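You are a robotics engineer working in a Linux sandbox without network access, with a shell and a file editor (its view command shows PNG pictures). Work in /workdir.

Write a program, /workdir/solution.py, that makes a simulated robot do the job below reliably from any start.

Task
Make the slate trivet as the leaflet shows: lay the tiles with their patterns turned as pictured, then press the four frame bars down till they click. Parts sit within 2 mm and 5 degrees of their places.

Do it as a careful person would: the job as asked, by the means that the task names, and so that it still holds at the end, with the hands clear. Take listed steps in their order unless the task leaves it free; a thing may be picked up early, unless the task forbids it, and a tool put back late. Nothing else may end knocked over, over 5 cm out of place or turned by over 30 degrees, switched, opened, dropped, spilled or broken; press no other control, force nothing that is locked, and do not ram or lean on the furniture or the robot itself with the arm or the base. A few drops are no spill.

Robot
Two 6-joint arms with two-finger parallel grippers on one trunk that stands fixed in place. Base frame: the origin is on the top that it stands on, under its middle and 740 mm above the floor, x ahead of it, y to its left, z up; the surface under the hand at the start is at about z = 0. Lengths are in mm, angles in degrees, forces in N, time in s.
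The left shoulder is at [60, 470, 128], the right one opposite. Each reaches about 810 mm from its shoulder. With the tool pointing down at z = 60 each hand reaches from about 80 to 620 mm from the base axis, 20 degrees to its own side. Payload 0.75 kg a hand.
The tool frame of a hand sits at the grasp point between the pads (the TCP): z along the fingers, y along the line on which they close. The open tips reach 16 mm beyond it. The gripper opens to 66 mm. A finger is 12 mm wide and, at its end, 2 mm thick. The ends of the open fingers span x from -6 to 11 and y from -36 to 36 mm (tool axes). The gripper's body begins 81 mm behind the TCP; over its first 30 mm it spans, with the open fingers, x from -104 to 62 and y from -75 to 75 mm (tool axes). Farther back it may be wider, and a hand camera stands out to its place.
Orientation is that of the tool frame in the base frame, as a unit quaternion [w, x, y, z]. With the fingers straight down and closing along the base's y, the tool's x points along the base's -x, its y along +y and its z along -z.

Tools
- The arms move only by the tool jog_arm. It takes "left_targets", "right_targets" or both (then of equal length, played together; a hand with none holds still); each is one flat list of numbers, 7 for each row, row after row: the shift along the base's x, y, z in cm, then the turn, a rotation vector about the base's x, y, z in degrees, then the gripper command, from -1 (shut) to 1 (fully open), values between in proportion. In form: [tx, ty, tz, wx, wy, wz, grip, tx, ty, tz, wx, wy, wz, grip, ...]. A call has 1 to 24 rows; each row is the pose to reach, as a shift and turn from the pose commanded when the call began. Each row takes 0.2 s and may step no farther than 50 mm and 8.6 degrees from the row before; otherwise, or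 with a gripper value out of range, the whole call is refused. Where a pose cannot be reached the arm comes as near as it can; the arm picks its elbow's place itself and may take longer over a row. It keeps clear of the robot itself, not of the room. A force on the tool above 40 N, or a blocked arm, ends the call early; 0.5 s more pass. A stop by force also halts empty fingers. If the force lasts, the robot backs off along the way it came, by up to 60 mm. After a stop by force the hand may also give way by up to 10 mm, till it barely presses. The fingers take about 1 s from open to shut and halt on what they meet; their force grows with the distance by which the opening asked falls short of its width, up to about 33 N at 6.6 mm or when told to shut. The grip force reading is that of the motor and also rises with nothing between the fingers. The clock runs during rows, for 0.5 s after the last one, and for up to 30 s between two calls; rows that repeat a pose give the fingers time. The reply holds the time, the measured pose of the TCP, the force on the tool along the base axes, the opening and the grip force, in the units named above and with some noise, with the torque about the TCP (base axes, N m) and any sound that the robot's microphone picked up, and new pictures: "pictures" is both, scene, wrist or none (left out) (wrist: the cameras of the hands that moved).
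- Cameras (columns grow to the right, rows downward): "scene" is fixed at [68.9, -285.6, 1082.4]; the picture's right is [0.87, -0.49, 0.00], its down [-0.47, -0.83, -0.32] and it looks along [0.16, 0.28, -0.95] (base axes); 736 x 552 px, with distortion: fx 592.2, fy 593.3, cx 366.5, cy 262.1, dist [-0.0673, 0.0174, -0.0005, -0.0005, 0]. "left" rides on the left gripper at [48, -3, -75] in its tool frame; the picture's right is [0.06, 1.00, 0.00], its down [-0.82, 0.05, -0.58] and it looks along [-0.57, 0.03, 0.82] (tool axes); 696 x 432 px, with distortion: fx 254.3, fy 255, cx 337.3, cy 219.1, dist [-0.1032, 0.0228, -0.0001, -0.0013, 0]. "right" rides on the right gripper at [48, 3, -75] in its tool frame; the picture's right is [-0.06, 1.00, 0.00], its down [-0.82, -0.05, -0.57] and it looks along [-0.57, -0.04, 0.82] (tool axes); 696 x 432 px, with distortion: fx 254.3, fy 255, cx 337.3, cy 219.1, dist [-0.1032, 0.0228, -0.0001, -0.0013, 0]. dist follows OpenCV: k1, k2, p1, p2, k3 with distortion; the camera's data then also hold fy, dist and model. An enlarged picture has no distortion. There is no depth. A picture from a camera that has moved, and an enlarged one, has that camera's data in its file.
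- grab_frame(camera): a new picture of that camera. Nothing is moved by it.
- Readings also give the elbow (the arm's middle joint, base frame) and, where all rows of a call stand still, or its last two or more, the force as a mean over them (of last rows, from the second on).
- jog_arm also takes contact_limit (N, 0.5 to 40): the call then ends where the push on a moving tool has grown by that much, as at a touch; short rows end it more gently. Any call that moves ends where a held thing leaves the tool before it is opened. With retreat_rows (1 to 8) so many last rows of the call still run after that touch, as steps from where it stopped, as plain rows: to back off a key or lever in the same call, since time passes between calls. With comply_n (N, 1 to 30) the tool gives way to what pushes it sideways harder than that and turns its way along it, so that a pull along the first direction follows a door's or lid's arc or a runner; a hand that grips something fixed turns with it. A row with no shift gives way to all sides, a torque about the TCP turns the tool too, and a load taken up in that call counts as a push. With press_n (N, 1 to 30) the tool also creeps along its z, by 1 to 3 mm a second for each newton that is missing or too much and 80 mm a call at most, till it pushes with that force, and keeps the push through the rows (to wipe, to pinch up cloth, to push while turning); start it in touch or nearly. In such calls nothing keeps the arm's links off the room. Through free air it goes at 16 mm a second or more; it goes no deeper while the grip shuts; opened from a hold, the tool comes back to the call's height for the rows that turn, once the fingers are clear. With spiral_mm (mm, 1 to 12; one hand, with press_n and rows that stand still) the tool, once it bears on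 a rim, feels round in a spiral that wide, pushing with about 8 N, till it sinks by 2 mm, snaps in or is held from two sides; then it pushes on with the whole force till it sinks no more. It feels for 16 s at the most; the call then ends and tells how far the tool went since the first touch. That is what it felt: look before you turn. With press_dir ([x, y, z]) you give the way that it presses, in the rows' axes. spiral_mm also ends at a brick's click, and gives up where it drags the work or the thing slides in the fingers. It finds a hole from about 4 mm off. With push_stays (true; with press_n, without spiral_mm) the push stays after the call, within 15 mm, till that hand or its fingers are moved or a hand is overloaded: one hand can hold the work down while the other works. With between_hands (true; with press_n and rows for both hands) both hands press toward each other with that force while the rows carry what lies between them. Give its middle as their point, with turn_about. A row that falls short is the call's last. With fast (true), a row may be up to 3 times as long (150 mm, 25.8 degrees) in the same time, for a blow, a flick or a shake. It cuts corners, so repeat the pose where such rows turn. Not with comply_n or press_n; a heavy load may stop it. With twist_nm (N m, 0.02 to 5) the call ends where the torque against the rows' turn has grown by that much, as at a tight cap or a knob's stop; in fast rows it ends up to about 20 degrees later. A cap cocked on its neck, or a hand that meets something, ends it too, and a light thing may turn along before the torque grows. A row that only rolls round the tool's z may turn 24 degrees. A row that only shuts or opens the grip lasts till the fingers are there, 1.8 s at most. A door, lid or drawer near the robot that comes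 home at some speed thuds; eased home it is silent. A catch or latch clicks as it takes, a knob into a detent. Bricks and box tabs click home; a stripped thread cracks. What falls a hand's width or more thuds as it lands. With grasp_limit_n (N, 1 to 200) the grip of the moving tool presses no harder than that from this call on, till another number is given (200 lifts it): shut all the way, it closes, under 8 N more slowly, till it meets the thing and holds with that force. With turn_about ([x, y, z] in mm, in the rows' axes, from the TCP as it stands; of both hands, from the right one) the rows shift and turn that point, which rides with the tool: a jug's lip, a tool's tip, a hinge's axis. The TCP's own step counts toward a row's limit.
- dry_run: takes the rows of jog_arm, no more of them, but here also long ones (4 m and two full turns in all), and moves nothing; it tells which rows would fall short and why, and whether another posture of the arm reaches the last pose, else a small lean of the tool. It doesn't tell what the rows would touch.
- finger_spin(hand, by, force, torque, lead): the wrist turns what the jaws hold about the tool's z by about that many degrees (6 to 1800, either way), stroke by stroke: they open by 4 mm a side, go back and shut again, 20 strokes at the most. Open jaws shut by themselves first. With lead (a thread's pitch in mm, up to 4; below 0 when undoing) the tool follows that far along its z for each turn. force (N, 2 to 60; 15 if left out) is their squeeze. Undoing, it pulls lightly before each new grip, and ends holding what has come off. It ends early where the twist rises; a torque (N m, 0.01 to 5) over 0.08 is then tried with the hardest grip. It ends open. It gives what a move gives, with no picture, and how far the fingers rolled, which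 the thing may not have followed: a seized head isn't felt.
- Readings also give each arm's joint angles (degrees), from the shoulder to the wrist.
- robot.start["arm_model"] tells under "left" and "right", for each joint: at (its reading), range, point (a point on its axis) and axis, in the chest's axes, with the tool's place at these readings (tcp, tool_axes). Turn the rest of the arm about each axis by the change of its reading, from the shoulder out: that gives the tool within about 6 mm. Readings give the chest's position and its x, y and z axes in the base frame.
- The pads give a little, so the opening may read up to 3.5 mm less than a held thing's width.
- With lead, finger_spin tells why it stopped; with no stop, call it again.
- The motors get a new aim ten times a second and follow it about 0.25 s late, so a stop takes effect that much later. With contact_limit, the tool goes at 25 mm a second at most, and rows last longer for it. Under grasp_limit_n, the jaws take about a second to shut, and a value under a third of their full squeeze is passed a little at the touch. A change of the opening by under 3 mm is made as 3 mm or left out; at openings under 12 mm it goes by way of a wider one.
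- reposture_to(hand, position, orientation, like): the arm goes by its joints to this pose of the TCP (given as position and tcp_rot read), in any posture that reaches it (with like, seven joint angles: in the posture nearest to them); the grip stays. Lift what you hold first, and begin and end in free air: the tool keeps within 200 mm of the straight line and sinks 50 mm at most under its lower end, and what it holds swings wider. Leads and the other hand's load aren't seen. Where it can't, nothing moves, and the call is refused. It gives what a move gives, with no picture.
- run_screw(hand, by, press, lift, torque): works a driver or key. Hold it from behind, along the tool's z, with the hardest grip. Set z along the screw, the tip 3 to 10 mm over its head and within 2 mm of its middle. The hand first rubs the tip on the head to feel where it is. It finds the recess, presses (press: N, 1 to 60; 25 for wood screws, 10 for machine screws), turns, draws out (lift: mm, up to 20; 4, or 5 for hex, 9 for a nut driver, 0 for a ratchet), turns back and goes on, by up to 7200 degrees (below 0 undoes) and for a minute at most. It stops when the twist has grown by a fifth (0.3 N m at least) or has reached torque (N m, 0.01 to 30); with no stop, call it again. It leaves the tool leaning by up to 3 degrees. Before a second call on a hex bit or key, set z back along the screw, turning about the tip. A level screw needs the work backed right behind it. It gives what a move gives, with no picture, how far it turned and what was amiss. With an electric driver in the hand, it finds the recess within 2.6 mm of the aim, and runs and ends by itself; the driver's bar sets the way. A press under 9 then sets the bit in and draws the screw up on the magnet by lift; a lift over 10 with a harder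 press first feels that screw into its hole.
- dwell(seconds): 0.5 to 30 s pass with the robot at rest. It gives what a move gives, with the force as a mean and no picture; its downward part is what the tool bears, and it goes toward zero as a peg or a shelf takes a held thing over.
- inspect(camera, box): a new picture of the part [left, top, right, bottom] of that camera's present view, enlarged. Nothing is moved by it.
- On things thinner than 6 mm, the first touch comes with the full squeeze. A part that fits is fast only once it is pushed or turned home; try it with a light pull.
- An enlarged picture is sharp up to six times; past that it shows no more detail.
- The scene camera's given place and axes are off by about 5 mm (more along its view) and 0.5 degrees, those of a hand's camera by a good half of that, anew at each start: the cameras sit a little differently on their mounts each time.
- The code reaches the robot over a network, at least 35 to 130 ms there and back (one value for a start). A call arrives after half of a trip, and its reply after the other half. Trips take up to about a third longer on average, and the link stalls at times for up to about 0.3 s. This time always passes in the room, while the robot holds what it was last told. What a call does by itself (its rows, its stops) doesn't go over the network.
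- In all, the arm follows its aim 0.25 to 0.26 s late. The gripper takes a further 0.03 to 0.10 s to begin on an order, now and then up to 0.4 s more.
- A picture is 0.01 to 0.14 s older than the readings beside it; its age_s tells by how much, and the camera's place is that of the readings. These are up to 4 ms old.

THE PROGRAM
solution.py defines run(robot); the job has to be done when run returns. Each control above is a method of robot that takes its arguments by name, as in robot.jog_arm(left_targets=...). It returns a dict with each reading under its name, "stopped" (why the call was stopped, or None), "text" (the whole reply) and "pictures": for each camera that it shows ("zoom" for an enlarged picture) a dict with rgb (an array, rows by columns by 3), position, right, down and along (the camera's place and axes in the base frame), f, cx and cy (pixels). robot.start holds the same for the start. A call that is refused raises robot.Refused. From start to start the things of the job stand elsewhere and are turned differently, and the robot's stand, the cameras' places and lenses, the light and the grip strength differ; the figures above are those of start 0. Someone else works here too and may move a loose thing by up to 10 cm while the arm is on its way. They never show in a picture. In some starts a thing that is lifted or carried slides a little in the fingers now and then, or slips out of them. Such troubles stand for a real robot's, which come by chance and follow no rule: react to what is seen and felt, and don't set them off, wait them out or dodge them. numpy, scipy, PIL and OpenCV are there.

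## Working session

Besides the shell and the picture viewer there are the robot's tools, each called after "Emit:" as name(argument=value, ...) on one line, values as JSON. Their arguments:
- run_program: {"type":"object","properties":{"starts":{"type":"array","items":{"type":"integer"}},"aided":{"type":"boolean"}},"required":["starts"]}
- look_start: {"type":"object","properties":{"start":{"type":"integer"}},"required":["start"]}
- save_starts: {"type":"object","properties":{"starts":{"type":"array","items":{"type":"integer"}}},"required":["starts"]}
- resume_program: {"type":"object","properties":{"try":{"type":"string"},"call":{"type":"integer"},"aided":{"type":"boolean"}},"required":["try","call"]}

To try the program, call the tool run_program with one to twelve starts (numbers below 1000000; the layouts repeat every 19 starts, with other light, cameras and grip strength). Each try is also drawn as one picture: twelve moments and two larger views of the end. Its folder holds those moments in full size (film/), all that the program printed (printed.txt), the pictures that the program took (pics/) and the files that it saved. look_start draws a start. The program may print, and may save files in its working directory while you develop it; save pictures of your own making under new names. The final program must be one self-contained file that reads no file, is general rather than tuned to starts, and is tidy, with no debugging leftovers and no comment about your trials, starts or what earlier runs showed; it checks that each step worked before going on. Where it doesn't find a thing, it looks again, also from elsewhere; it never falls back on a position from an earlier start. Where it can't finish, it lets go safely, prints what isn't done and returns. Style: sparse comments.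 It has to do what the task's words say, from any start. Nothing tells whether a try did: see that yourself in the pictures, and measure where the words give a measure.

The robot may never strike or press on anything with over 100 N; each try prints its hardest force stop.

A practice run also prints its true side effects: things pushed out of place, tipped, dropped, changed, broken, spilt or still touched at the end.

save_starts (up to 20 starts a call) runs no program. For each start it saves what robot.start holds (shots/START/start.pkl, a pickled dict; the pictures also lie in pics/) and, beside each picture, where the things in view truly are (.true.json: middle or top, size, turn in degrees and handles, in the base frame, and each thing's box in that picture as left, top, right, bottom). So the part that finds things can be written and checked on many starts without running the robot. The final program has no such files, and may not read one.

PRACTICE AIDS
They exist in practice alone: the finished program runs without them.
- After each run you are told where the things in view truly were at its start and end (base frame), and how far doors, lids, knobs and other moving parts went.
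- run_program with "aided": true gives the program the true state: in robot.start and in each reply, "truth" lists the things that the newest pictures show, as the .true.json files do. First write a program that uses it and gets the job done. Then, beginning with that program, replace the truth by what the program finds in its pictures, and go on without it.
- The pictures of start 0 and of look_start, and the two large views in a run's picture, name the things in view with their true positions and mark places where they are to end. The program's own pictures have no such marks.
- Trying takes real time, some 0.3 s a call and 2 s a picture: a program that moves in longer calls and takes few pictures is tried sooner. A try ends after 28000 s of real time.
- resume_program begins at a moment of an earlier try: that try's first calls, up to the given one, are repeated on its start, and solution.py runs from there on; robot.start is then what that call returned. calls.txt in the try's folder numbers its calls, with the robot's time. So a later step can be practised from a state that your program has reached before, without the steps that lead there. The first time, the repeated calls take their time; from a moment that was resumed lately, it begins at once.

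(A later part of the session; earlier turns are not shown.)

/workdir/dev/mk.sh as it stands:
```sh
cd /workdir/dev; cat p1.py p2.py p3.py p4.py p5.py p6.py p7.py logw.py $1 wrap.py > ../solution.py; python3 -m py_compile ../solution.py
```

```bash
cd /workdir/dev; cat p6.py p7.py
```

```text
# ---------------------------------------------------------------- planning

def box_distance(points, T, size):
    beyond = abs(apply(inv(T), points)) - np.asarray(size) / 2
    return length(np.maximum(beyond, 0)) + np.minimum(beyond.max(-1), 0)


def filled(low, high, step):
    axes = [np.linspace(a, b, int((b - a) / step) + 2) for a, b in zip(low, high)]
    return np.array(list(itertools.product(*axes)))


GRIPPER = np.vstack([filled((-60, -75, 97), (108, 75, 130), 26), filled((-80, -25, 78), (-40, 25, 130), 30),
                     filled((-60, -50, 160), (115, 50, 200), 45)])


def hand_points(opening):
    finger = [(x, y, z) for z in (0, 3, 6, 10, 15, 22, 32, 44, 57)
              for x in (-6 - 0.21 * z, 0, 6 + 0.26 * z) for y in (0.05 * z, 2 + 0.415 * z)]
    finger = np.vstack([finger, KNUCKLE]) + Y * opening / 2
    return np.vstack([finger, finger * (1, -1, 1), GRIPPER])


def clearance(points, robot, parts):
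    """How far the points stay from the furniture, the robot, the base and these parts."""
    own = apply(inv(robot), points)
    x, y, z = points.T
    mat = shifted(*MAT.mean(0), TABLE_TOP), (*(MAT[1] - MAT[0]), 2 * (MAT_TOP - TABLE_TOP))
    pegs = length(points[:, None, :2] - PEG_FEET[:, :2]).min(1) - PEG_RADIUS
    gaps = [z - TABLE_TOP, box_distance(points, *mat), np.maximum(pegs, z - PEG_TOP),
            box_distance(points, shifted(z=MAT_TOP), (*(BASE + 16), -2 * MAT_TOP)),
            length(own[:, :2]) - np.where(own[:, 2] < 80, 58, 36),
            length(abs(own[:, :2]) - (60, 470)) - np.where(own[:, 2] < 25, 115, 90),
            np.maximum.reduce([0.87 * (132 + 0.55 * z - x), abs(y) - 226, z - 290])]
    return min(gap.min() for gap in gaps + [box_distance(points, *part.box()) for part in parts])


class Place:
    """Where a part belongs, and the turns about the vertical with which it looks the same."""

    def __init__(self, kind, x, y, yaw, turns):
        self.kind, self.part = kind, None
        self.T = pose(Z * yaw, (x, y, SIZES[kind][2] / 2))
        self.poses = [self.T @ pose(Z * turn) for turn in range(0, 360, 360 // turns)]

    def nearest(self, T):
        return min(self.poses, key=lambda P: abs(wrap(heading(P) - heading(T))))


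def leaflet():
    """The places, in the order of the leaflet's steps."""
    return ([Place("sun", 0, s * PITCH / 2, -90 * s, 1) for s in (-1, 1)]
            + [Place("rust", a * PITCH, b * PITCH / 2, 0, 4) for a, b in SIGNS]
            + [Place("gray", 0, s * 1.5 * PITCH, 0, 4) for s in (-1, 1)]
            + [Place("corner", a * PITCH, b * 1.5 * PITCH, np.degrees(np.arctan2(-b, -a)) - 45, 1)
               for a, b in SIGNS]
            + [Place("short", 0, s * PEGS["short"][1], 0, 2) for s in (-1, 1)]
            + [Place("long", s * PEGS["long"][0], 0, 90, 2) for s in (-1, 1)])


def on_its_side(part):
    return part.kind in HOLES and abs(part.T[2, 1]) > abs(part.T[2, 2])


def grasps(part):
    """(cost, hand pose in the part's frame, width of the part between the jaws) for each way to hold it."""
    size, upright = part.size, np.eye(4)
    if on_its_side(part):
        size, upright = size[[0, 2, 1]], pose(X * -90 * np.sign(part.T[2, 1]))
    if part.kind in HOLES:
        # A hole right under the camera tells best how the bar lies in the hand.
        best = 38 - HOLES[part.kind]
        offsets = [(0, best), (2, -best), (1, 0)] + [(8, s * (size[0] / 2 - 22)) for s in (-1, 1)]
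        yaws, depth = (0, 180), 6.0
    else:
        offsets, yaws, depth = [(0, 0), (0.6, -6), (0.6, 6)], (0, 90, 180, 270), 5.0
    return [(cost + (pitch / 13) ** 2 + 0.2 * (pitch < 0),
             upright @ pose(Z * yaw) @ pose(Y * pitch, (offset, 0, size[2] / 2 - depth + abs(pitch) / 20)), size[1])
            for yaw in yaws for cost, offset in offsets for pitch in range(-30, 31, 10)]


def strain(arm, T):
    """What it costs to work at T with this arm: little in a bent posture, infinite out of reach."""
    key = tuple(np.round(T[:3] * (300, 300, 300, 1)).ravel())
    if key not in arm.strains:
        q, above = arm.solve(T), arm.solve(shifted(z=32) @ T)
        arm.strains[key] = np.inf if q is None or above is None else (
            (max(0, 56 - above[2]) / 12) ** 2 + (max(0, abs(q[5]) - 150) / 10) ** 2)
    return arm.strains[key]


def route(arm, start, T, points, parts, height):
    """Joints from start up to a height, across and down to T, clear of everything; or None."""
    def raised(P, q=None):
        for z in (height, height - 8, height - 14):
            joints = arm.solve(shifted(z=max(0, z - P[2, 3])) @ P, q)
            if joints is not None:
                return joints
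        return None

    end, first, last = arm.solve(T), raised(arm.hand(start), start), raised(T)
    if end is None or last is None:
        return None
    first = start if first is None else first
    detours = [[]]
    for x, y, z in ((-50, 170, height), (-100, 60, height), (-110, 280, height), (-70, 220, 130)):
        turned = [arm.hand(first), arm.hand(last)]
        for P in turned:
            P[:3, 3] = x, arm.sign * y, z
        detours.append([arm.solve(P) for P in turned])
    for detour in detours:
        if any(q is None for q in detour):
            continue
        stops = [first, *detour, last]
        across = [q for a, b in zip(stops, stops[1:]) for q in arm.line(a, b)]
        if all(clearance(apply(arm.hand(q), points), arm.placed(), parts) > 2 for q in across):
            return arm.line(start, first, 12) + across + arm.line(last, end, 15)
    return None


# ---------------------------------------------------------------- the job

AHEAD = (180, 0, 516, 210)
CLOSE = (150, 20, 530, 257)
WIDE = (110, 0, 570, 287)


class Job:
    def __init__(self, robot):
        self.robot = robot
        self.arms = [Arm(robot, side) for side in ("left", "right")]
        self.places, self.parts = leaflet(), []
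        self.active, self.held, self.in_hand = None, None, None

    # ------------------------------------------------------------ getting about

    def others(self, part=None):
        return [other for other in self.parts if other is not part and other is not self.held]

    def outline(self, arm, part=None, in_hand=None):
        points = hand_points(arm.opening)
        if part is not None:
            points = np.vstack([points, apply(in_hand, filled(-part.size / 2, part.size / 2, 14))])
        return points

    def travel(self, arm, T, within=4.0):
        if self.active not in (None, arm):
            self.park(self.active)
        self.active = arm
        points = self.outline(arm, self.held, self.in_hand)
        way = route(arm, arm.q, T, points, self.others(), 36 if self.held else 50)
        if way is None:
            raise Trouble("there is no clear way")
        arm.follow(way)
        if length(gap(arm.hand(), T)[1]) > within:
            arm.go(T, within)

    def park(self, arm):
        self.active = None
        self.travel(arm, arm.placed() @ shifted(270, arm.sign * 430, 220), 25)
        self.active = None

    # ------------------------------------------------------------ looking

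    def sight_base(self, arm, view, doubt=(0.5, 0.5, 0.5, 1.5, 1.5, 1.5), tries=100):
        """Fits the base in a hand's picture and learns from it; gives the base as the arm sees it."""
        boxes = [(inv(view.pose) @ part.T, part.size) for part in self.parts]
        found = fit(view, inv(view.pose), base_edges, doubt, arm.hand(view.q)[:3, 3], boxes, tries)
        say("  base", round(found.support, 2), found.pieces, np.r_[gap(arm.hand(view.q), inv(found.T) @ inv(arm.eye))], found.spread)  # DEV
        if found.support < 0.7 or found.pieces < 20:
            return None
        arm.learn(view, found)
        return view.pose @ found.T

    def calibrate(self, arm):
        arm.sightings = []
        for x, y, z, yaw, pitch in ((-25, 50, 120, 0, 0), (-50, 60, 150, 0, -10), (0, 90, 70, -90, -15),
                                    (-50, 40, 70, -170, 0), (-30, 50, 60, 20, 15), (-30, 80, 70, -130, -20),
                                    (-60, 90, 60, -30, -15), (-70, 70, 80, -60, 0)):
            T = pose(Z * yaw * arm.sign, (x, y * arm.sign, z)) @ pose(Y * pitch)
            if len(arm.sightings) < 5 and arm.solve(T) is not None:
                self.travel(arm, T, 10)
                doubt = np.repeat((1.5, 5) if arm.sightings else (3.5, 12), 3)
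                self.sight_base(arm, arm.look(AHEAD), doubt, 300 if arm.sightings else 900)
        say("errors", arm.errors, arm.placed()[:3, 3])  # DEV
        return len(arm.sightings) >= 3

    def base_guesses(self):
        """Where the base may stand: by the scene camera first, then by the hands' cameras."""
        yield spot_base(View(self.robot.start["pictures"]["scene"]))
        yield spot_base(View(self.robot.grab_frame(camera="scene")["pictures"]["scene"]))
        for arm, x in itertools.product(self.arms, (270, 220)):
            if self.active:
                self.park(self.active)
            arm.go(arm.placed() @ shifted(x, arm.sign * 120, 330), 20)
            self.active, view = arm, arm.look()
            view.pose = view.given
            yield spot_base(view)

    def set_up(self):
        tag("finger")  # DEV
        for arm in self.arms:
            arm.set_grip(OPEN)
            for _ in range(4):
                if arm.find_fingers():
                    break
                arm.go(shifted(-15, arm.sign * 45, 0) @ arm.hand(), 10)
        tag("calib")  # DEV
        for arm in self.arms:
            arm.go(shifted(270, arm.sign * 430, 220), 25, step=35)
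        for base in self.base_guesses():
            if base is not None:
                for arm in self.arms:
                    arm.stand, arm.errors = inv(base), 0 * arm.errors
                if all(self.calibrate(arm) for arm in self.arms):
                    return
        raise Trouble("the base was not found")

    def survey(self, yaw=0):
        """Looks over the whole table for the parts that are not in place yet."""
        tag("survey")  # DEV
        views = []
        for arm in sorted(self.arms, key=lambda arm: arm is not self.active):
            arm.set_grip(OPEN)
            for x, pitch in ((235, 16), (240, 0), (320, 0), (350, -14)):
                T = arm.placed() @ shifted(x, arm.sign * (240 - yaw), 250) @ pose(Z * yaw * arm.sign) @ pose(Y * pitch)
                self.travel(arm, T, 15)
                views += [arm.look((20, 0, 360, 212)), arm.look((320, 0, 660, 212))]
        self.parts = [part for part in self.parts if part.place]
        self.parts += parts_in(views, self.arms[0].placed(), self.parts)
        say("survey", sorted(part.kind for part in self.parts))  # DEV

    def look_over(self, arm, xy, height, yaws, box=WIDE):
        """A picture of xy from about above it, with the first of these headings that can be had."""
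        for back, pitch, yaw in itertools.product((0, 40, 80), (0, -15), yaws):
            aim = pose(Z * yaw, (*xy, 0)) @ pose(Y * pitch) @ shifted(10 - 0.12 * height - back, 0, height)
            if arm.solve(aim) is None or clearance(apply(aim, hand_points(OPEN)), arm.placed(), []) < 5:
                continue
            try:
                self.travel(arm, aim, 10)
            except Trouble:
                continue
            return arm.look(box)
        raise Trouble("there is no place to look from")

    def find_again(self, arm, part):
        """Looks for a part that is not where it was, near by first."""
        tag("again")  # DEV
        self.parts.remove(part)
        arm.set_grip(OPEN)
        for height, turn in ((170, 0), (230, 180)):
            yaws = [-arm.sign * (turn + more) for more in (0, 45, 90, -45)]
            view = self.look_over(arm, part.T[:2, 3], height, yaws, (70, 0, 610, 337))
            found = [new for new in parts_in([view], arm.placed(), self.parts) if new.kind == part.kind]
            if found:
                self.parts.append(max(found, key=lambda new: new.score))
                say("found again", part.kind, self.parts[-1].T[:3, 3] - part.T[:3, 3])  # DEV
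                return

    def confirm(self, view, part, doubt):
        """Refines a loose part's pose from the view; False if it is not there."""
        found = measure(view, part.kind, part.T, doubt, self.others(part))
        say("  part", part.kind, round(found.support, 2), found.pieces, np.r_[gap(part.T, found.T)], found.spread)  # DEV
        if found.support < 0.7 or found.pieces < 14:
            return False
        if part.kind not in HOLES:
            named = read_pattern(view, found.T)
            if named is None:
                return False
            part.kind, found.T = named
        part.T = found.T
        return True

    # ------------------------------------------------------------ choosing

    def neighbours(self, place, direction):
        """Whether a laid tile adjoins the place on this side."""
        beside = place.T[:3, 3] + PITCH * direction
        return any(other.part and length(other.T[:3, 3] - beside) < 20 for other in self.places[:12])

    def holds(self, arm, part):
        """The grasps with which the arm can take the part where it lies."""
        found = []
        for cost, grasp, width in grasps(part):
            T = part.T @ grasp
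            if length(apply(inv(arm.placed()), T[:3, 3]) - arm.pivots[1]) < 720 and strain(arm, T) < np.inf:
                room = min(clearance(apply(shifted(*part.T[:3, 2] * up) @ T, hand_points(width + 11)),
                                     arm.placed(), self.others(part)) for up in (0, 12 * (not on_its_side(part))))
                if room > 1:
                    found.append((cost + 0.5 * strain(arm, T) + max(0, 3.5 - room), grasp, width))
        return found

    def fit_cost(self, arm, place, target, grasp):
        T = target @ grasp
        if lean(T) > 24 or abs(grasp[0, 3]) > 52 or strain(arm, T) == np.inf:
            return np.inf
        if clearance(apply(shifted(z=14) @ T, hand_points(54)), arm.placed(), []) < 2:
            return np.inf
        cost = strain(arm, T)
        if place.kind not in HOLES:
            jaws = np.round(T[:3, 1])
            cost += (0, 3, 30)[self.neighbours(place, jaws) + self.neighbours(place, -jaws)]
            tips = apply(T, [Y * 26, Y * -26])
            cost += 2 * (length(tips[:, None, :2] - PEG_FEET[:, :2]).min() < 12)
        return cost

    def options(self, part):
        """Ways to bring the part straight to a place: (cost, arm, grasp, width, place, target)."""
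        found = []
        for arm in self.arms if not on_its_side(part) else ():
            for (cost, grasp, width), place in itertools.product(self.holds(arm, part), self.places):
                for target in place.poses if place.kind == part.kind and not place.part else ():
                    far = length(target[:3, 3] - part.T[:3, 3]) / 250
                    turn = abs(wrap(heading(target) - heading(part.T))) / 300
                    total = cost + far + turn + self.fit_cost(arm, place, target, grasp)
                    found.append((total + 0.5 * (arm is not self.active), arm, grasp, width, place, target))
        return sorted((option for option in found if option[0] < 40), key=lambda option: option[0])

    def free_spots(self, part):
        """Poses on the mat where the part can be put down with room round it."""
        for x, y, yaw in itertools.product((-146, -90, -30, 30), range(-300, 301, 40), (0, 90)):
            T = pose(Z * yaw, (x, y, MAT_TOP + part.size[2] / 2))
            points = apply(T, filled(-part.size / 2, part.size / 2, 14))
            if ((points[:, :2] > MAT[0] + 8).all() and (points[:, :2] < MAT[1] - 8).all()
                    and box_distance(points, np.eye(4), (*(BASE + 16), 60)).min() > 15
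                    and all(box_distance(points, *other.box()).min() > 20 for other in self.others(part))):
                yield T

    def detours(self, part):
        """Ways to put the part down on the mat, from where it can be brought straight to a place."""
        holds = [(cost, arm, grasp, width) for arm in self.arms for cost, grasp, width in self.holds(arm, part)]
        holds, found, now = sorted(holds, key=lambda hold: hold[0])[:16], [], part.T
        spots = sorted(self.free_spots(part), key=lambda T: length(T[:3, 3] - (-100, 0, 0)) + length(T[:3, 3] - now[:3, 3]))
        for spot in spots[:24:2]:
            part.T = spot
            onward = min((option[0] for option in self.options(part)), default=np.inf)
            part.T = now
            for (cost, arm, grasp, width), turn in itertools.product(holds, range(0, 360, 180 if part.kind in HOLES else 90)):
                target = spot @ pose(Z * turn)
                if on_its_side(part):
                    target = shifted(z=4) @ target @ pose(X * 44 * np.sign(part.T[2, 1]))
                T = target @ grasp
                if onward < np.inf and strain(arm, T) < np.inf and clearance(
                        apply(T, hand_points(width + 8)), arm.placed(), self.others(part)) > 2:
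                    turn = abs(wrap(heading(target) - heading(now))) / 200
                    found.append((6 + onward + cost + turn + strain(arm, T), arm, grasp, width, None, target))
            if len(found) > 40:
                break
        return sorted(found, key=lambda option: option[0])

    def passable(self, part, option):
        _, arm, grasp, _, _, target = option
        points = self.outline(arm, part, inv(grasp))
        return route(arm, arm.solve(part.T @ grasp), shifted(z=28) @ target @ grasp,
                     points, self.others(part), 36) is not None

    def choose(self, parts):
        """The part to take next and the way to do it."""
        plans = sorted(((option, part) for part in parts for option in self.options(part)[:12]), key=lambda p: p[0][0])
        plan = next((p for p in plans if self.passable(p[1], p[0])), None)
        if plan is None or plan[0][0] > 14:
            plans = [(option, part) for part in parts for option in self.detours(part)[:20]] + [plan] * bool(plan)
            plan = next((p for p in sorted(plans, key=lambda p: p[0][0]) if self.passable(p[1], p[0])), None)
        if plan is None:
            raise Trouble(f"no {parts[0].kind} piece can be reached")
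        return plan

    # ------------------------------------------------------------ handling

    def pick(self, arm, part, grasp, width):
        """Takes the part; False if it has to be chosen anew because it is not as it was thought to be."""
        tag("pick")  # DEV
        kind, before = part.kind, part.T
        up = shifted(*(part.T @ grasp)[:3, 2] * 0.3 + Z * 0.7)[:3, 3]
        arm.grip = OPEN
        if kind in HOLES:
            yaws = sorted((heading(part.T) + s * 90 for s in (-1, 1)), key=lambda a: abs(wrap(a + 40 * arm.sign)))
            view = self.look_over(arm, part.T[:2, 3], 105, yaws + [0, -90 * arm.sign], (130, 0, 550, 262))
            there = self.confirm(view, part, (5, 2, 2, 12, 4, 4))
        else:
            self.travel(arm, shifted(*up * 45) @ part.T @ grasp)
            there = self.confirm(arm.look(CLOSE), part, (4, 4, 4, 4, 4, 3))
        if there:
            turn, shift = gap(before, part.T)
            if part.kind != kind or length(turn) > 12 or length(shift) > 15:
                return False
            arm.grip = width + 11
            self.travel(arm, shifted(*up * 18) @ part.T @ grasp, 2.5)
            there = self.confirm(arm.look(CLOSE), part, (1, 0.4, 1, 1, 1, 0.6) if kind in HOLES else (1.5,) * 6)
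        if not there:
            self.find_again(arm, part)
            return False
        T = part.T @ grasp
        arm.go(shifted(*up * 1.0) @ T, (2, 2, 1.5), step=6)
        if abs(gap(arm.hand(), T)[1] @ up) > 0.9:
            arm.go(T, (2, 2, 0.9))
        say("  grasp", np.r_[gap(T, arm.hand())], arm.force)  # DEV
        if length(gap(arm.hand(), T)[1]) > 4.5:
            raise Trouble("the fingers did not get down beside the part")
        arm.set_grip(width - 10)
        say("  width", arm.opening, np.r_[gap(T, arm.hand())], arm.force)  # DEV
        if not width - 5 < arm.opening < width + 1.5:
            raise Trouble("the part was not gripped")
        self.held, self.in_hand = part, inv(arm.hand()) @ part.T
        turn, shift = gap(inv(grasp), self.in_hand)
        self.in_hand = about(inv(grasp)[:3, 3], turn * Y, shift * (1, 0, 1)) @ inv(grasp)
        return True

    def check_hold(self, arm, view, loose=1.0):
        """Measures how the held part sits between the fingers."""
        part, hand = self.held, arm.hand(view.q)
        into = inv(view.pose) @ hand
        doubt = np.array([0.4, 4 * loose, 0.4, 3 * loose, 0.4, 1.5 * loose])
        grip = self.in_hand[:3, 0] @ Y
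        if abs(grip) > 0.7:
            doubt = doubt[[1, 0, 2, 4, 3, 5]]
        found = fit(view, into @ self.in_hand, lambda eye: part_edges(part.kind, eye), doubt, inv(self.in_hand)[:3, 3])
        say("  hold", round(found.support, 2), found.pieces, np.r_[gap(self.in_hand, inv(into) @ found.T)], found.spread, arm.opening)  # DEV
        if found.support < 0.6 or arm.opening < arm.grip + 3:
            if loose < 3 and arm.opening > arm.grip + 3:
                return self.check_hold(arm, view, 3.0)
            raise Trouble("the part is not in the hand as it should be")
        self.in_hand = inv(into) @ found.T
        part.T = hand @ self.in_hand

    def aim_held(self, arm, box):
        """Measures the held part and the base in one picture; gives the base as the arm sees it."""
        view = arm.look(box)
        self.check_hold(arm, view)
        base = self.sight_base(arm, view)
        return np.eye(4) if base is None else base

    def let_go(self, arm, extra, aside=(0, 0, 0)):
        """Opens the fingers a little and lifts them clear."""
        part, T = self.held, arm.hand()
        part.T = T @ self.in_hand
        width = abs(self.in_hand[1, :3]) @ part.size
        self.held, arm.grip = None, width + extra
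        arm.follow([arm.goal(shifted(*aside) @ T)] * 3)
        arm.go(shifted(*(aside + 14 * T[:3, 2])) @ T, 6, step=5)

    def put_down(self, arm, target):
        tag("down")  # DEV
        self.travel(arm, shifted(z=28) @ target @ inv(self.in_hand))
        if not on_its_side(self.held):
            self.check_hold(arm, arm.look(CLOSE))
        part = self.held
        arm.go(shifted(z=4) @ target @ inv(self.in_hand), 2, step=8)
        arm.push(shifted(z=-2) @ target @ inv(self.in_hand))
        arm.relax()
        self.let_go(arm, 8)
        part.T = pose(Z * heading(part.T), (*part.T[:2, 3], MAT_TOP + part.size[2] / 2))

    def lay_tile(self, arm, place, target):
        """Sets the tile's leading corner into the pocket and slides it home against the ribs."""
        tag("lay")  # DEV
        part, inward = self.held, np.zeros(3)
        for axis in (X, Y):
            walls = int(self.neighbours(place, axis)) - int(self.neighbours(place, -axis))
            free = not (self.neighbours(place, axis) and self.neighbours(place, -axis))
            inward += axis * free * (walls or -np.sign(target[:3, 3] @ axis) or 1)
        tilted = about(target[:3, 3] - Z * 5, 2.5 * np.cross(Z, inward)) @ target

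        def hand_at(ahead, height):
            return base @ shifted(*(inward * ahead + Z * height)) @ tilted @ inv(self.in_hand)

        def report(name):  # DEV
            say("  " + name, np.r_[gap(base @ target, arm.hand() @ self.in_hand)], arm.force)  # DEV

        base = np.eye(4)
        self.travel(arm, hand_at(-2.5, 30))
        base = self.aim_held(arm, CLOSE)
        arm.go(hand_at(-2.5, 14), 2, step=8)
        base = self.aim_held(arm, CLOSE)
        arm.go(hand_at(-2.2, 8), (1.2, 1.2, 2), step=4)
        say("  inward", inward); report("above")  # DEV
        arm.push(hand_at(-2.2, -1))
        report("down")  # DEV
        for ahead in (3, 5, 7, 9):
            arm.push(hand_at(ahead, -2), 1.5)
            report("slid")  # DEV
            if (gap(base @ target, arm.hand() @ self.in_hand)[1] * inward).min() > -0.2:
                break
        arm.relax()
        report("relaxed")  # DEV
        jaws = arm.hand()[:3, 1]
        self.let_go(arm, 5, -1.5 * jaws * (jaws @ inward))
        part.T = target

    def inspect_laid(self, arm, part, place):
        """Measures a part on the base; gives its turn and shift from its place."""
        tag("check")  # DEV
        arm.grip = OPEN
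        arm.go(shifted(z=45 - arm.hand()[2, 3]) @ arm.hand(), 8)
        view = arm.look(CLOSE)
        base = self.sight_base(arm, view)
        if base is not None:
            view.pose = inv(base) @ view.pose
        if not self.confirm(view, part, (2.5, 2.5, 2, 2, 2, 1.5)):
            raise Trouble("the laid part is not to be seen")
        return gap(place.nearest(part.T), part.T)

    def lay_bar(self, arm, place, target):
        tag("lay")  # DEV
        part, base = self.held, np.eye(4)
        holes = np.array([X, -X]) * HOLES[part.kind] - Z * part.size[2] / 2

        def hand_at(height, aside=0.0):
            return base @ shifted(*(aside + Z * height)) @ target @ inv(self.in_hand)

        def off():
            return apply(inv(base) @ arm.hand() @ self.in_hand, holes) - apply(target, holes)

        self.travel(arm, hand_at(30))
        base = self.aim_held(arm, WIDE)
        arm.go(hand_at(17), 2, step=8)
        base = self.aim_held(arm, WIDE)
        for _ in range(6):
            arm.go(hand_at(14), rounds=1)
            say("  above", off().ravel())  # DEV
            if length(off()[:, :2]).max() < 1.0:
                break
        arm.push(hand_at(4))
        say("  down", off().ravel(), arm.force)  # DEV
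        for _ in range(4):
            if off()[:, 2].max() < 8:
                break
            arm.push(hand_at(1, -off().mean(0) * (1.5, 1.5, 0)))
            say("  seek", off().ravel(), arm.force)  # DEV
        arm.relax()
        self.let_go(arm, 6)
        part.T = shifted(z=2) @ target

    def press_bar(self, arm, part, place):
        tag("press")  # DEV
        T = pose(Z * heading(arm.hand()), (*place.T[:2, 3], part.size[2]))
        for pitch in (0, 10, -10, 20, -20):
            if strain(arm, T @ pose(Y * pitch)) < 4:
                break
        T = T @ pose(Y * pitch)
        arm.grip = 0
        arm.go(shifted(z=25) @ T, 3)
        arm.go(shifted(z=10) @ T, 1.5)
        clicks = arm.clicks
        for depth in range(0, 90, 8):
            arm.push(shifted(z=-depth) @ T, 3)
            say("  press", depth, np.r_[gap(T, arm.hand())], arm.force, arm.clicks - clicks)  # DEV
            if arm.clicks > clicks + 1 or length(arm.force) > 30 or length(gap(T, arm.hand())[1][:2]) > 5:
                break
        arm.push(shifted(z=5) @ T, 8)
        arm.go(shifted(z=25) @ T, 8)

    def step(self, kind):
        loose = [part for part in self.parts if part.kind == kind and not part.place]
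        if not loose:
            return self.survey(20)
        (cost, arm, grasp, width, place, target), part = self.choose(loose)
        say("TAKE", kind, arm.side, round(cost, 1), part.T[:3, 3], round(lean(part.T)), "grasp", turn_of(grasp), grasp[:3, 3], "to", target[:3, 3], bool(place))  # DEV
        if not self.pick(arm, part, grasp, width):
            return
        if place is None:
            return self.put_down(arm, target)
        if kind in HOLES:
            self.lay_bar(arm, place, target)
            say("LAID", np.r_[self.inspect_laid(arm, part, place)])  # DEV
            self.press_bar(arm, part, place)
        else:
            self.lay_tile(arm, place, target)
        turn, shift = self.inspect_laid(arm, part, place)
        say("LAID", turn, shift)  # DEV
        part.place, place.part = place, part

    def work(self):
        self.set_up()
        self.survey()
        for kind in SIZES:
            for _ in range(8):
                if all(place.part for place in self.places if place.kind == kind):
                    break
                self.step(kind)
        self.park(self.active)


def run(robot):
    Job(robot).work()
```

```bash
cd /workdir/dev; cat wrap.py logw.py lib.py util.py s1.py pl.py; ls /workdir /workdir/runs /workdir/shots
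```

```text
np.set_printoptions(precision=2,suppress=True,linewidth=170)
_look=Arm.look
def _look2(self,*a,**k):
    v=_look(self,*a,**k);rb=self.robot;v.index=len(rb.log)-1
    rb.notes.append(dict(index=v.index,side=self.side,pose=v.pose.copy(),eye=self.eye.copy(),opening=self.opening,q=v.q,tag=getattr(rb,'tag',None) if 'tag' in rb.__dict__ else None,placed=self.placed()))
    return v
Arm.look=_look2
_main=run
def run(robot):
    global RB
    RB=rb=Log(robot)
    try: _main(rb)
    finally: rb.save()
def say(*a):
    print(f"[{len(RB.log)-1}]",*a,flush=True)
def tag(t): RB.tag=t
import pickle
class Log:
    def __init__(s,robot):
        s.r=robot; s.start=robot.start; s.Refused=robot.Refused; s.log=[('start',{},s.strip(robot.start))]; s.last=robot.start; s.notes=[]
    def strip(s,r):
        d={k:v for k,v in r.items() if k!='pictures'}
        d['pictures']={c:{k:v for k,v in p.items() if k!='rgb'} for c,p in (r.get('pictures') or {}).items()}
        return d
    def __getattr__(s,n):
        f=getattr(s.r,n)
        def g(**k):
            r=f(**k); s.log.append((n,k,s.strip(r)))
            if 'left_position' in r: s.last=r
            return r
        return g
    def save(s): pickle.dump(s.log,open('log.pkl','wb')); pickle.dump(s.notes,open('notes.pkl','wb'))
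from util import *
for f in ('p1','p2','p3','p4','p5','p6','p7'):
    if os.path.exists(f'/workdir/dev/{f}.py'): exec(compile(open(f'/workdir/dev/{f}.py').read(),f+'.py','exec'))
def show(v,f,rgb=None):
    a=np.clip(v.rgb,0,255).astype(np.uint8).copy() if rgb is None else rgb
    if not hasattr(f,'dbg'): return a
    pieces,near=f.dbg[0],f.dbg[6]
    for uv,n in zip(v.pixels(apply(f.T,pieces[:,:3])),near):
        cv2.circle(a,(int(uv[0]*16),int(uv[1]*16)),20,(0,0,255) if n>.15 else (255,0,0),-1,cv2.LINE_AA,4)
    return a
class Fake:
    def __init__(s,i): s.start=pickle.load(open(f'/workdir/shots/{i}/start.pkl','rb'))
def truth(i):
    t={}
    for f in glob.glob(f'/workdir/shots/{i%19}/pics/*.true.json'):
        for a in json.load(open(f))['things']: t[(a['name'],tuple(a['centre']))]=a
    return list(t.values())
def views(run,want=None):
    run=run if os.path.isdir(run) else glob.glob(f'/workdir/runs/{int(run):03d}_*')[0]
    F={f[0]:f for f in frames(run)};out=[]
    for n in pickle.load(open(run+'/notes.pkl','rb')):
        if not isinstance(n,dict) or 'index' not in n: continue
        tag=n['tag'][0] if isinstance(n['tag'],tuple) else n['tag']
        if want and tag not in want: continue
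        f=F[n['index']];v=View(pic(list(f[4].values())[0]));v.pose=n['pose'];v.q=n['q'];v.n=n;v.file=list(f[4].values())[0]
        for g in finger_shapes(n['opening']): v.cover(apply(inv(n['eye']),g),0.012*v.focal[0])
        out.append(v)
    return out
def half(a,k=2): return cv2.resize(np.clip(a,0,255).astype(np.uint8),None,fx=1/k,fy=1/k,interpolation=cv2.INTER_AREA)
NAMES={'corner tile':'corner','rust tile':'rust','gray tile':'gray','half sun tile':'sun','long frame bar':'long','short frame bar':'short'}
def say(*a): print(*a)
def tag(t): pass
import json,pickle,glob,os,numpy as np,cv2
from PIL import Image
np.set_printoptions(precision=2,suppress=True,linewidth=170)
def pic(path):
    d=json.load(open(path[:-4]+'.json')); d={k:(np.array(v) if isinstance(v,list) else v) for k,v in d.items()}
    d['rgb']=np.array(Image.open(path).convert('RGB')); return d
def log(run): return pickle.load(open(run+'/log.pkl','rb'))
def save(name,im): Image.fromarray(np.clip(im,0,255).astype(np.uint8)).save('/workdir/tmp/'+name+'.png')
def tile(ims,cols):
    h=max(i.shape[0] for i in ims);w=max(i.shape[1] for i in ims);rows=-(-len(ims)//cols)
    o=np.zeros((h*rows,w*cols,3),np.uint8)
    for n,i in enumerate(ims): o[n//cols*h:n//cols*h+i.shape[0],n%cols*w:n%cols*w+i.shape[1]]=np.clip(i,0,255)
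    return o
def frames(run):
    L=log(run);g={}
    for f in sorted(glob.glob(run+'/pics/*.png')): g.setdefault(int(os.path.basename(f).split('_')[0]),[]).append(f)
    ks=sorted(g);out=[];j=0
    for i,(n,k,r) in enumerate(L):
        if 'left_position' in r: last=r
        if r['pictures']:
            out.append((i,n,k,last,{os.path.basename(f)[:-4].split('_')[1]:f for f in g[ks[j]]}));j+=1
    return out
from lib import *
import time,sys
ims=[]
for run in sys.argv[1:]:
    d=glob.glob(f'/workdir/runs/{int(run):03d}_*')[0];start=int(d.split('start')[1])
    V=[v for v in views(run,['survey']) if v.dist is None][:16];R=V[0].n['placed']
    t=time.time();P=parts_in(V,R);print(run,start,len(P),'time',round(time.time()-t,1))
    odd,thin,best=proposals.dbg;ims.append(np.stack([odd*255,thin*255,best*120],-1))
    tr=truth(start);o=-R[:3,3];off=o+np.median([min((t["centre"]-p.T[:3,3]-o for t in tr),key=length) for p in P],0);print('offset',off,-R[:3,3]);used=[]
    for p in P:
        c=p.T[:3,3]+off;t=min(tr,key=lambda t:length(t['centre']-c));used.append(t);e=c-t['centre']
        dy=wrap(heading(p.T)-t['yaw']-90*(p.kind=='short'),{'sun':360,'corner':360,'rust':90,'gray':90}.get(p.kind,180))
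        if p.kind!=NAMES[t['name']] or length(e)>6 or abs(min(lean(p.T),180-lean(p.T))-t['tilt'])>5 or p.score<1.05 or abs(wrap(dy,90))>4: print('  ',p.kind,NAMES[t['name']],t['centre'],round(p.score,2),e,round(dy),round(lean(p.T)),t['tilt'])
        elif p.kind in('sun','corner'): print(p.kind[0],round(dy/90)%4,end=' ')
    print('missed',[(t['name'],t['centre']) for t in tr if t not in used])
save('a',half(tile(ims,2),1.25))
from lib import *
import time,sys
BASES={i:spot_base(View(Fake(i).start['pictures']['scene']))[:3,3] for i in range(19)}
def job(i):
    j=Job(Fake(i));b=BASES[i];b=np.array([round((b[0]-281)/50)*50+281,round(b[1]/50)*50,22.])
    for a in j.arms: a.stand=shifted(*-b)
    for t in truth(i):
        k=NAMES[t['name']];c=t['centre']-b;yaw=t['yaw']+90*(k=='short');T=pose(Z*yaw,c)
        if t['tilt']==90: T=T@pose(X*90)
        elif t['tilt']:
            o=np.r_[c[:2]-np.clip(c[:2],MAT[0]+20,MAT[1]-20),0];h=unit(np.cross(Z,o))
            if k in HOLES:
                al=T[:3,0];ac=T[:3,1];p=min(t['tilt'],abs(np.degrees(np.arcsin((t['centre'][2]-6)/SIZES[k][0]*2))))
                h=unit(ac*np.sign(ac@h)*p+al*np.sign(al@h)*np.sqrt(max(t['tilt']**2-p*p,0)))
            T=about(c,h*t['tilt'])@T
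        j.parts.append(Part(k,T))
    return j,b
if __name__=='__main__':
  for i in map(int,sys.argv[1:]):
    j,b=job(i);t0=time.time();out=[]
    for kind in SIZES:
        for _ in range(7):
            loose=[p for p in j.parts if p.kind==kind and not p.place]
            if not loose: break
            try: (cost,arm,grasp,width,place,target),part=j.choose(loose)
            except Trouble as e: out.append(f'FAIL({kind} {[(p.T[:3,3].round(),round(lean(p.T))) for p in loose]})');break
            j.active=arm
            if place: part.place,place.part,part.T=place,part,target
            else: part.T=pose(Z*heading(target),(*target[:2,3],MAT_TOP+part.size[2]/2))
            out.append(f"{kind[:2]}{arm.side[0].upper()}{cost:.0f}"+(f"/{lean(target@grasp):.0f}" if lean(target@grasp)>1 else '')+('' if place else '*'))
    print(i,b[:2],f'{time.time()-t0:.0f}s',' '.join(out),flush=True)
/workdir:
__pycache__
dev
pics
runs
shots
solution.py
start0
tmp

/workdir/runs:
002_start1
003_start7
004_start7
005_start10
006_start10
007_start10
008_start3
009_start3
010_start6

/workdir/shots:
0
1
10
11
12
13
14
15
16
17
18
2
3
4
5
6
7
8
9
```

View /workdir/start0/pics/000_scene.png

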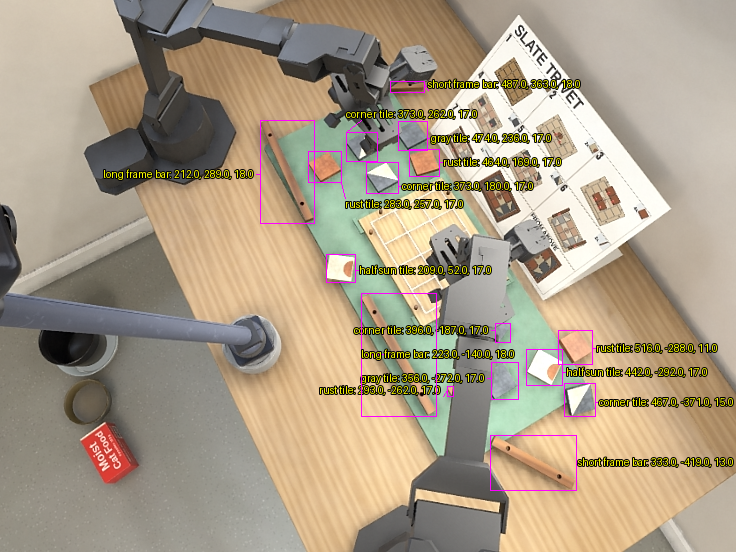

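```bash
cd /workdir/dev; sh mk.sh; ls /workdir/shots/15/pics; ls /workdir/tmp | head -50
```

```text
000_left.json
000_left.png
000_left.true.json
000_right.json
000_right.png
000_right.true.json
000_scene.json
000_scene.png
000_scene.true.json
a.png
b.png
fit10.pkl
lt.py
m0.png
m1.png
m2.png
m3.png
m4.png
o1
o2
w0.png
w1.png
```

Emit:
run_program(starts=[15])

```text
start 15: the program crashed; ended at 582 s after 342 calls; force stops 0; side effects: none; picture: runs/011_start15/film.png
truly, at the start (base frame, mm): corner tile middle [323.0, 180.0, 17.0], turned 2.0 degrees; rust tile middle [222.0, 283.0, 17.0], turned 23.0 degrees; rust tile middle [312.0, -178.0, 17.0], turned 112.0 degrees; corner tile middle [408.0, -191.0, 17.0], turned 153.0 degrees; gray tile middle [407.0, 283.0, 17.0], turned 69.0 degrees; half sun tile middle [403.0, -262.0, 17.0], turned -178.0 degrees; half sun tile middle [193.0, -58.0, 17.0], turned -75.0 degrees; gray tile middle [243.0, -180.0, 17.0], turned -93.0 degrees; corner tile middle [248.0, -248.0, 17.0], turned -176.0 degrees; rust tile middle [179.0, 41.0, 17.0], turned -175.0 degrees; rust tile middle [325.0, -413.0, 5.0], turned 20.0 degrees; corner tile middle [323.0, 262.0, 17.0], turned -86.0 degrees; long frame bar middle [146.0, 218.0, 18.0], turned 79.0 degrees; long frame bar middle [168.0, -231.0, 18.0], turned 81.0 degrees; short frame bar middle [325.0, 335.0, 18.0], turned -90.0 degrees; short frame bar middle [439.0, -360.0, 18.0], turned -130.0 degrees
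truly, at the end (base frame, mm): corner tile middle [323.0, 180.0, 17.0], turned 2.0 degrees; rust tile middle [387.0, 26.0, 29.0], turned 0.0 degrees; rust tile middle [386.0, -26.0, 29.0], turned 90.0 degrees; corner tile middle [387.0, -76.0, 29.0], turned 90.0 degrees; gray tile middle [333.0, 77.0, 27.0], turned 90.0 degrees; half sun tile middle [333.0, -25.0, 27.0], turned 90.0 degrees; half sun tile middle [333.0, 26.0, 27.0], turned -90.0 degrees; gray tile middle [332.0, -77.0, 27.0], turned -90.0 degrees; corner tile middle [281.0, -77.0, 27.0], turned 0.0 degrees; rust tile middle [281.0, 26.0, 27.0], turned 180.0 degrees; rust tile middle [281.0, -25.0, 27.0], turned 0.0 degrees; corner tile middle [323.0, 262.0, 17.0], turned -86.0 degrees; long frame bar middle [146.0, 218.0, 18.0], turned 79.0 degrees; long frame bar middle [168.0, -231.0, 18.0], turned 81.0 degrees; short frame bar middle [325.0, 335.0, 18.0], turned -90.0 degrees; short frame bar middle [439.0, -360.0, 18.0], turned -130.0 degrees
]   relaxed [-2.61 -3.19 -0.43  3.57  0.21  2.95] [-1.  -0.4  3.4]
[318]   base 0.88 40 [-0.01  0.03  0.05  0.35 -0.33 -0.07] [0.36 0.32 0.1  0.34 0.27 0.38]
[318]   part corner 1.0 37 [ 0.44 -3.61 -0.02  3.92  0.67  0.5 ] [1.12 0.59 0.26 0.11 0.07 0.31]
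[318] LAID [ 0.44 -3.61 -0.02] [3.92 0.67 0.5 ]
[318] TAKE corner right 7.3 [ -83.64 -248.98   -8.71] 2 grasp [0. 0. 0.] [-6.  0.  0.] to [-52. -78.   5.] True
[322]   part corner 1.0 37 [-0.45  3.04 -0.06  0.71  1.6   3.15] [1.18 0.59 0.3  0.13 0.08 0.33]
[325]   part corner 1.0 37 [ 0.17  0.24 -0.11  0.21  0.16  0.44] [0.74 0.39 0.24 0.12 0.06 0.24]
[326]   grasp [-0.13  0.36 -0.07  0.61 -1.45 -0.32] [ 1.4  1.  -1.5]
[327]   width 47.0 [-0.04  0.48  0.04  0.38 -1.37 -0.36] [0.6 0.8 0.6]
[332]   hold 0.98 29 [-0.01 -0.53 -0.08 -0.87 -0.39  0.32] [0.33 0.35 0.18 0.15 0.09 0.28] 47.0
[332]   base 1.0 19 [ 0.08  0.11 -0.01 -0.42 -0.61 -0.56] [0.41 0.45 0.14 0.31 0.29 1.  ]
[334]   hold 1.0 29 [ 0.02  0.44  0.09 -0.26 -0.04  0.37] [0.33 0.34 0.18 0.14 0.09 0.27] 47.0
[334]   base 1.0 13 [ 0.26  0.04  0.03 -0.31 -0.84 -0.09] [0.43 0.5  0.21 0.26 0.25 0.93]
[335]   inward [1. 1. 0.]
[335]   above [-2.45  2.64  0.02 -1.34 -1.39  8.97] [-0.6  0.  -1.2]
[336]   down [-2.39  2.22 -0.36 -1.71 -1.57  3.39] [-0.9 -2.  14.6]
[337]   slid [-2.69  2.53  0.86 -0.    0.63  3.17] [ -7.4 -12.5  11.1]
[338]   relaxed [-2.71  2.64  0.97  0.08  0.4   3.14] [-0.4 -3.2  5.6]
[342]   base 1.0 26 [ 0.    0.07  0.04 -0.37 -1.13 -1.19] [0.44 0.4  0.14 0.28 0.39 0.54]
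[342]   part corner 0.99 37 [-0.25  0.49  0.11 -0.24 -1.45  0.03] [1.   0.53 0.27 0.13 0.08 0.33]
[342] LAID [-0.25  0.49  0.11] [-0.24 -1.45  0.03]
Traceback (most recent call last):
  File "solution.py", line 1345, in run
    try: _main(rb)
         ~~~~~^^^^
  File "solution.py", line 1316, in run
    Job(robot).work()
    ~~~~~~~~~~~~~~~^^
  File "solution.py", line 1311, in work
    self.step(kind)
    ~~~~~~~~~^^^^^^
  File "solution.py", line 1288, in step
    (cost, arm, grasp, width, place, target), part = self.choose(loose)
                                                     ~~~~~~~~~~~^^^^^^^
  File "solution.py", line 1096, in choose
    raise Trouble(f"no {parts[0].kind} piece can be reached")
<run_path>.Trouble: no corner piece can be reached
```

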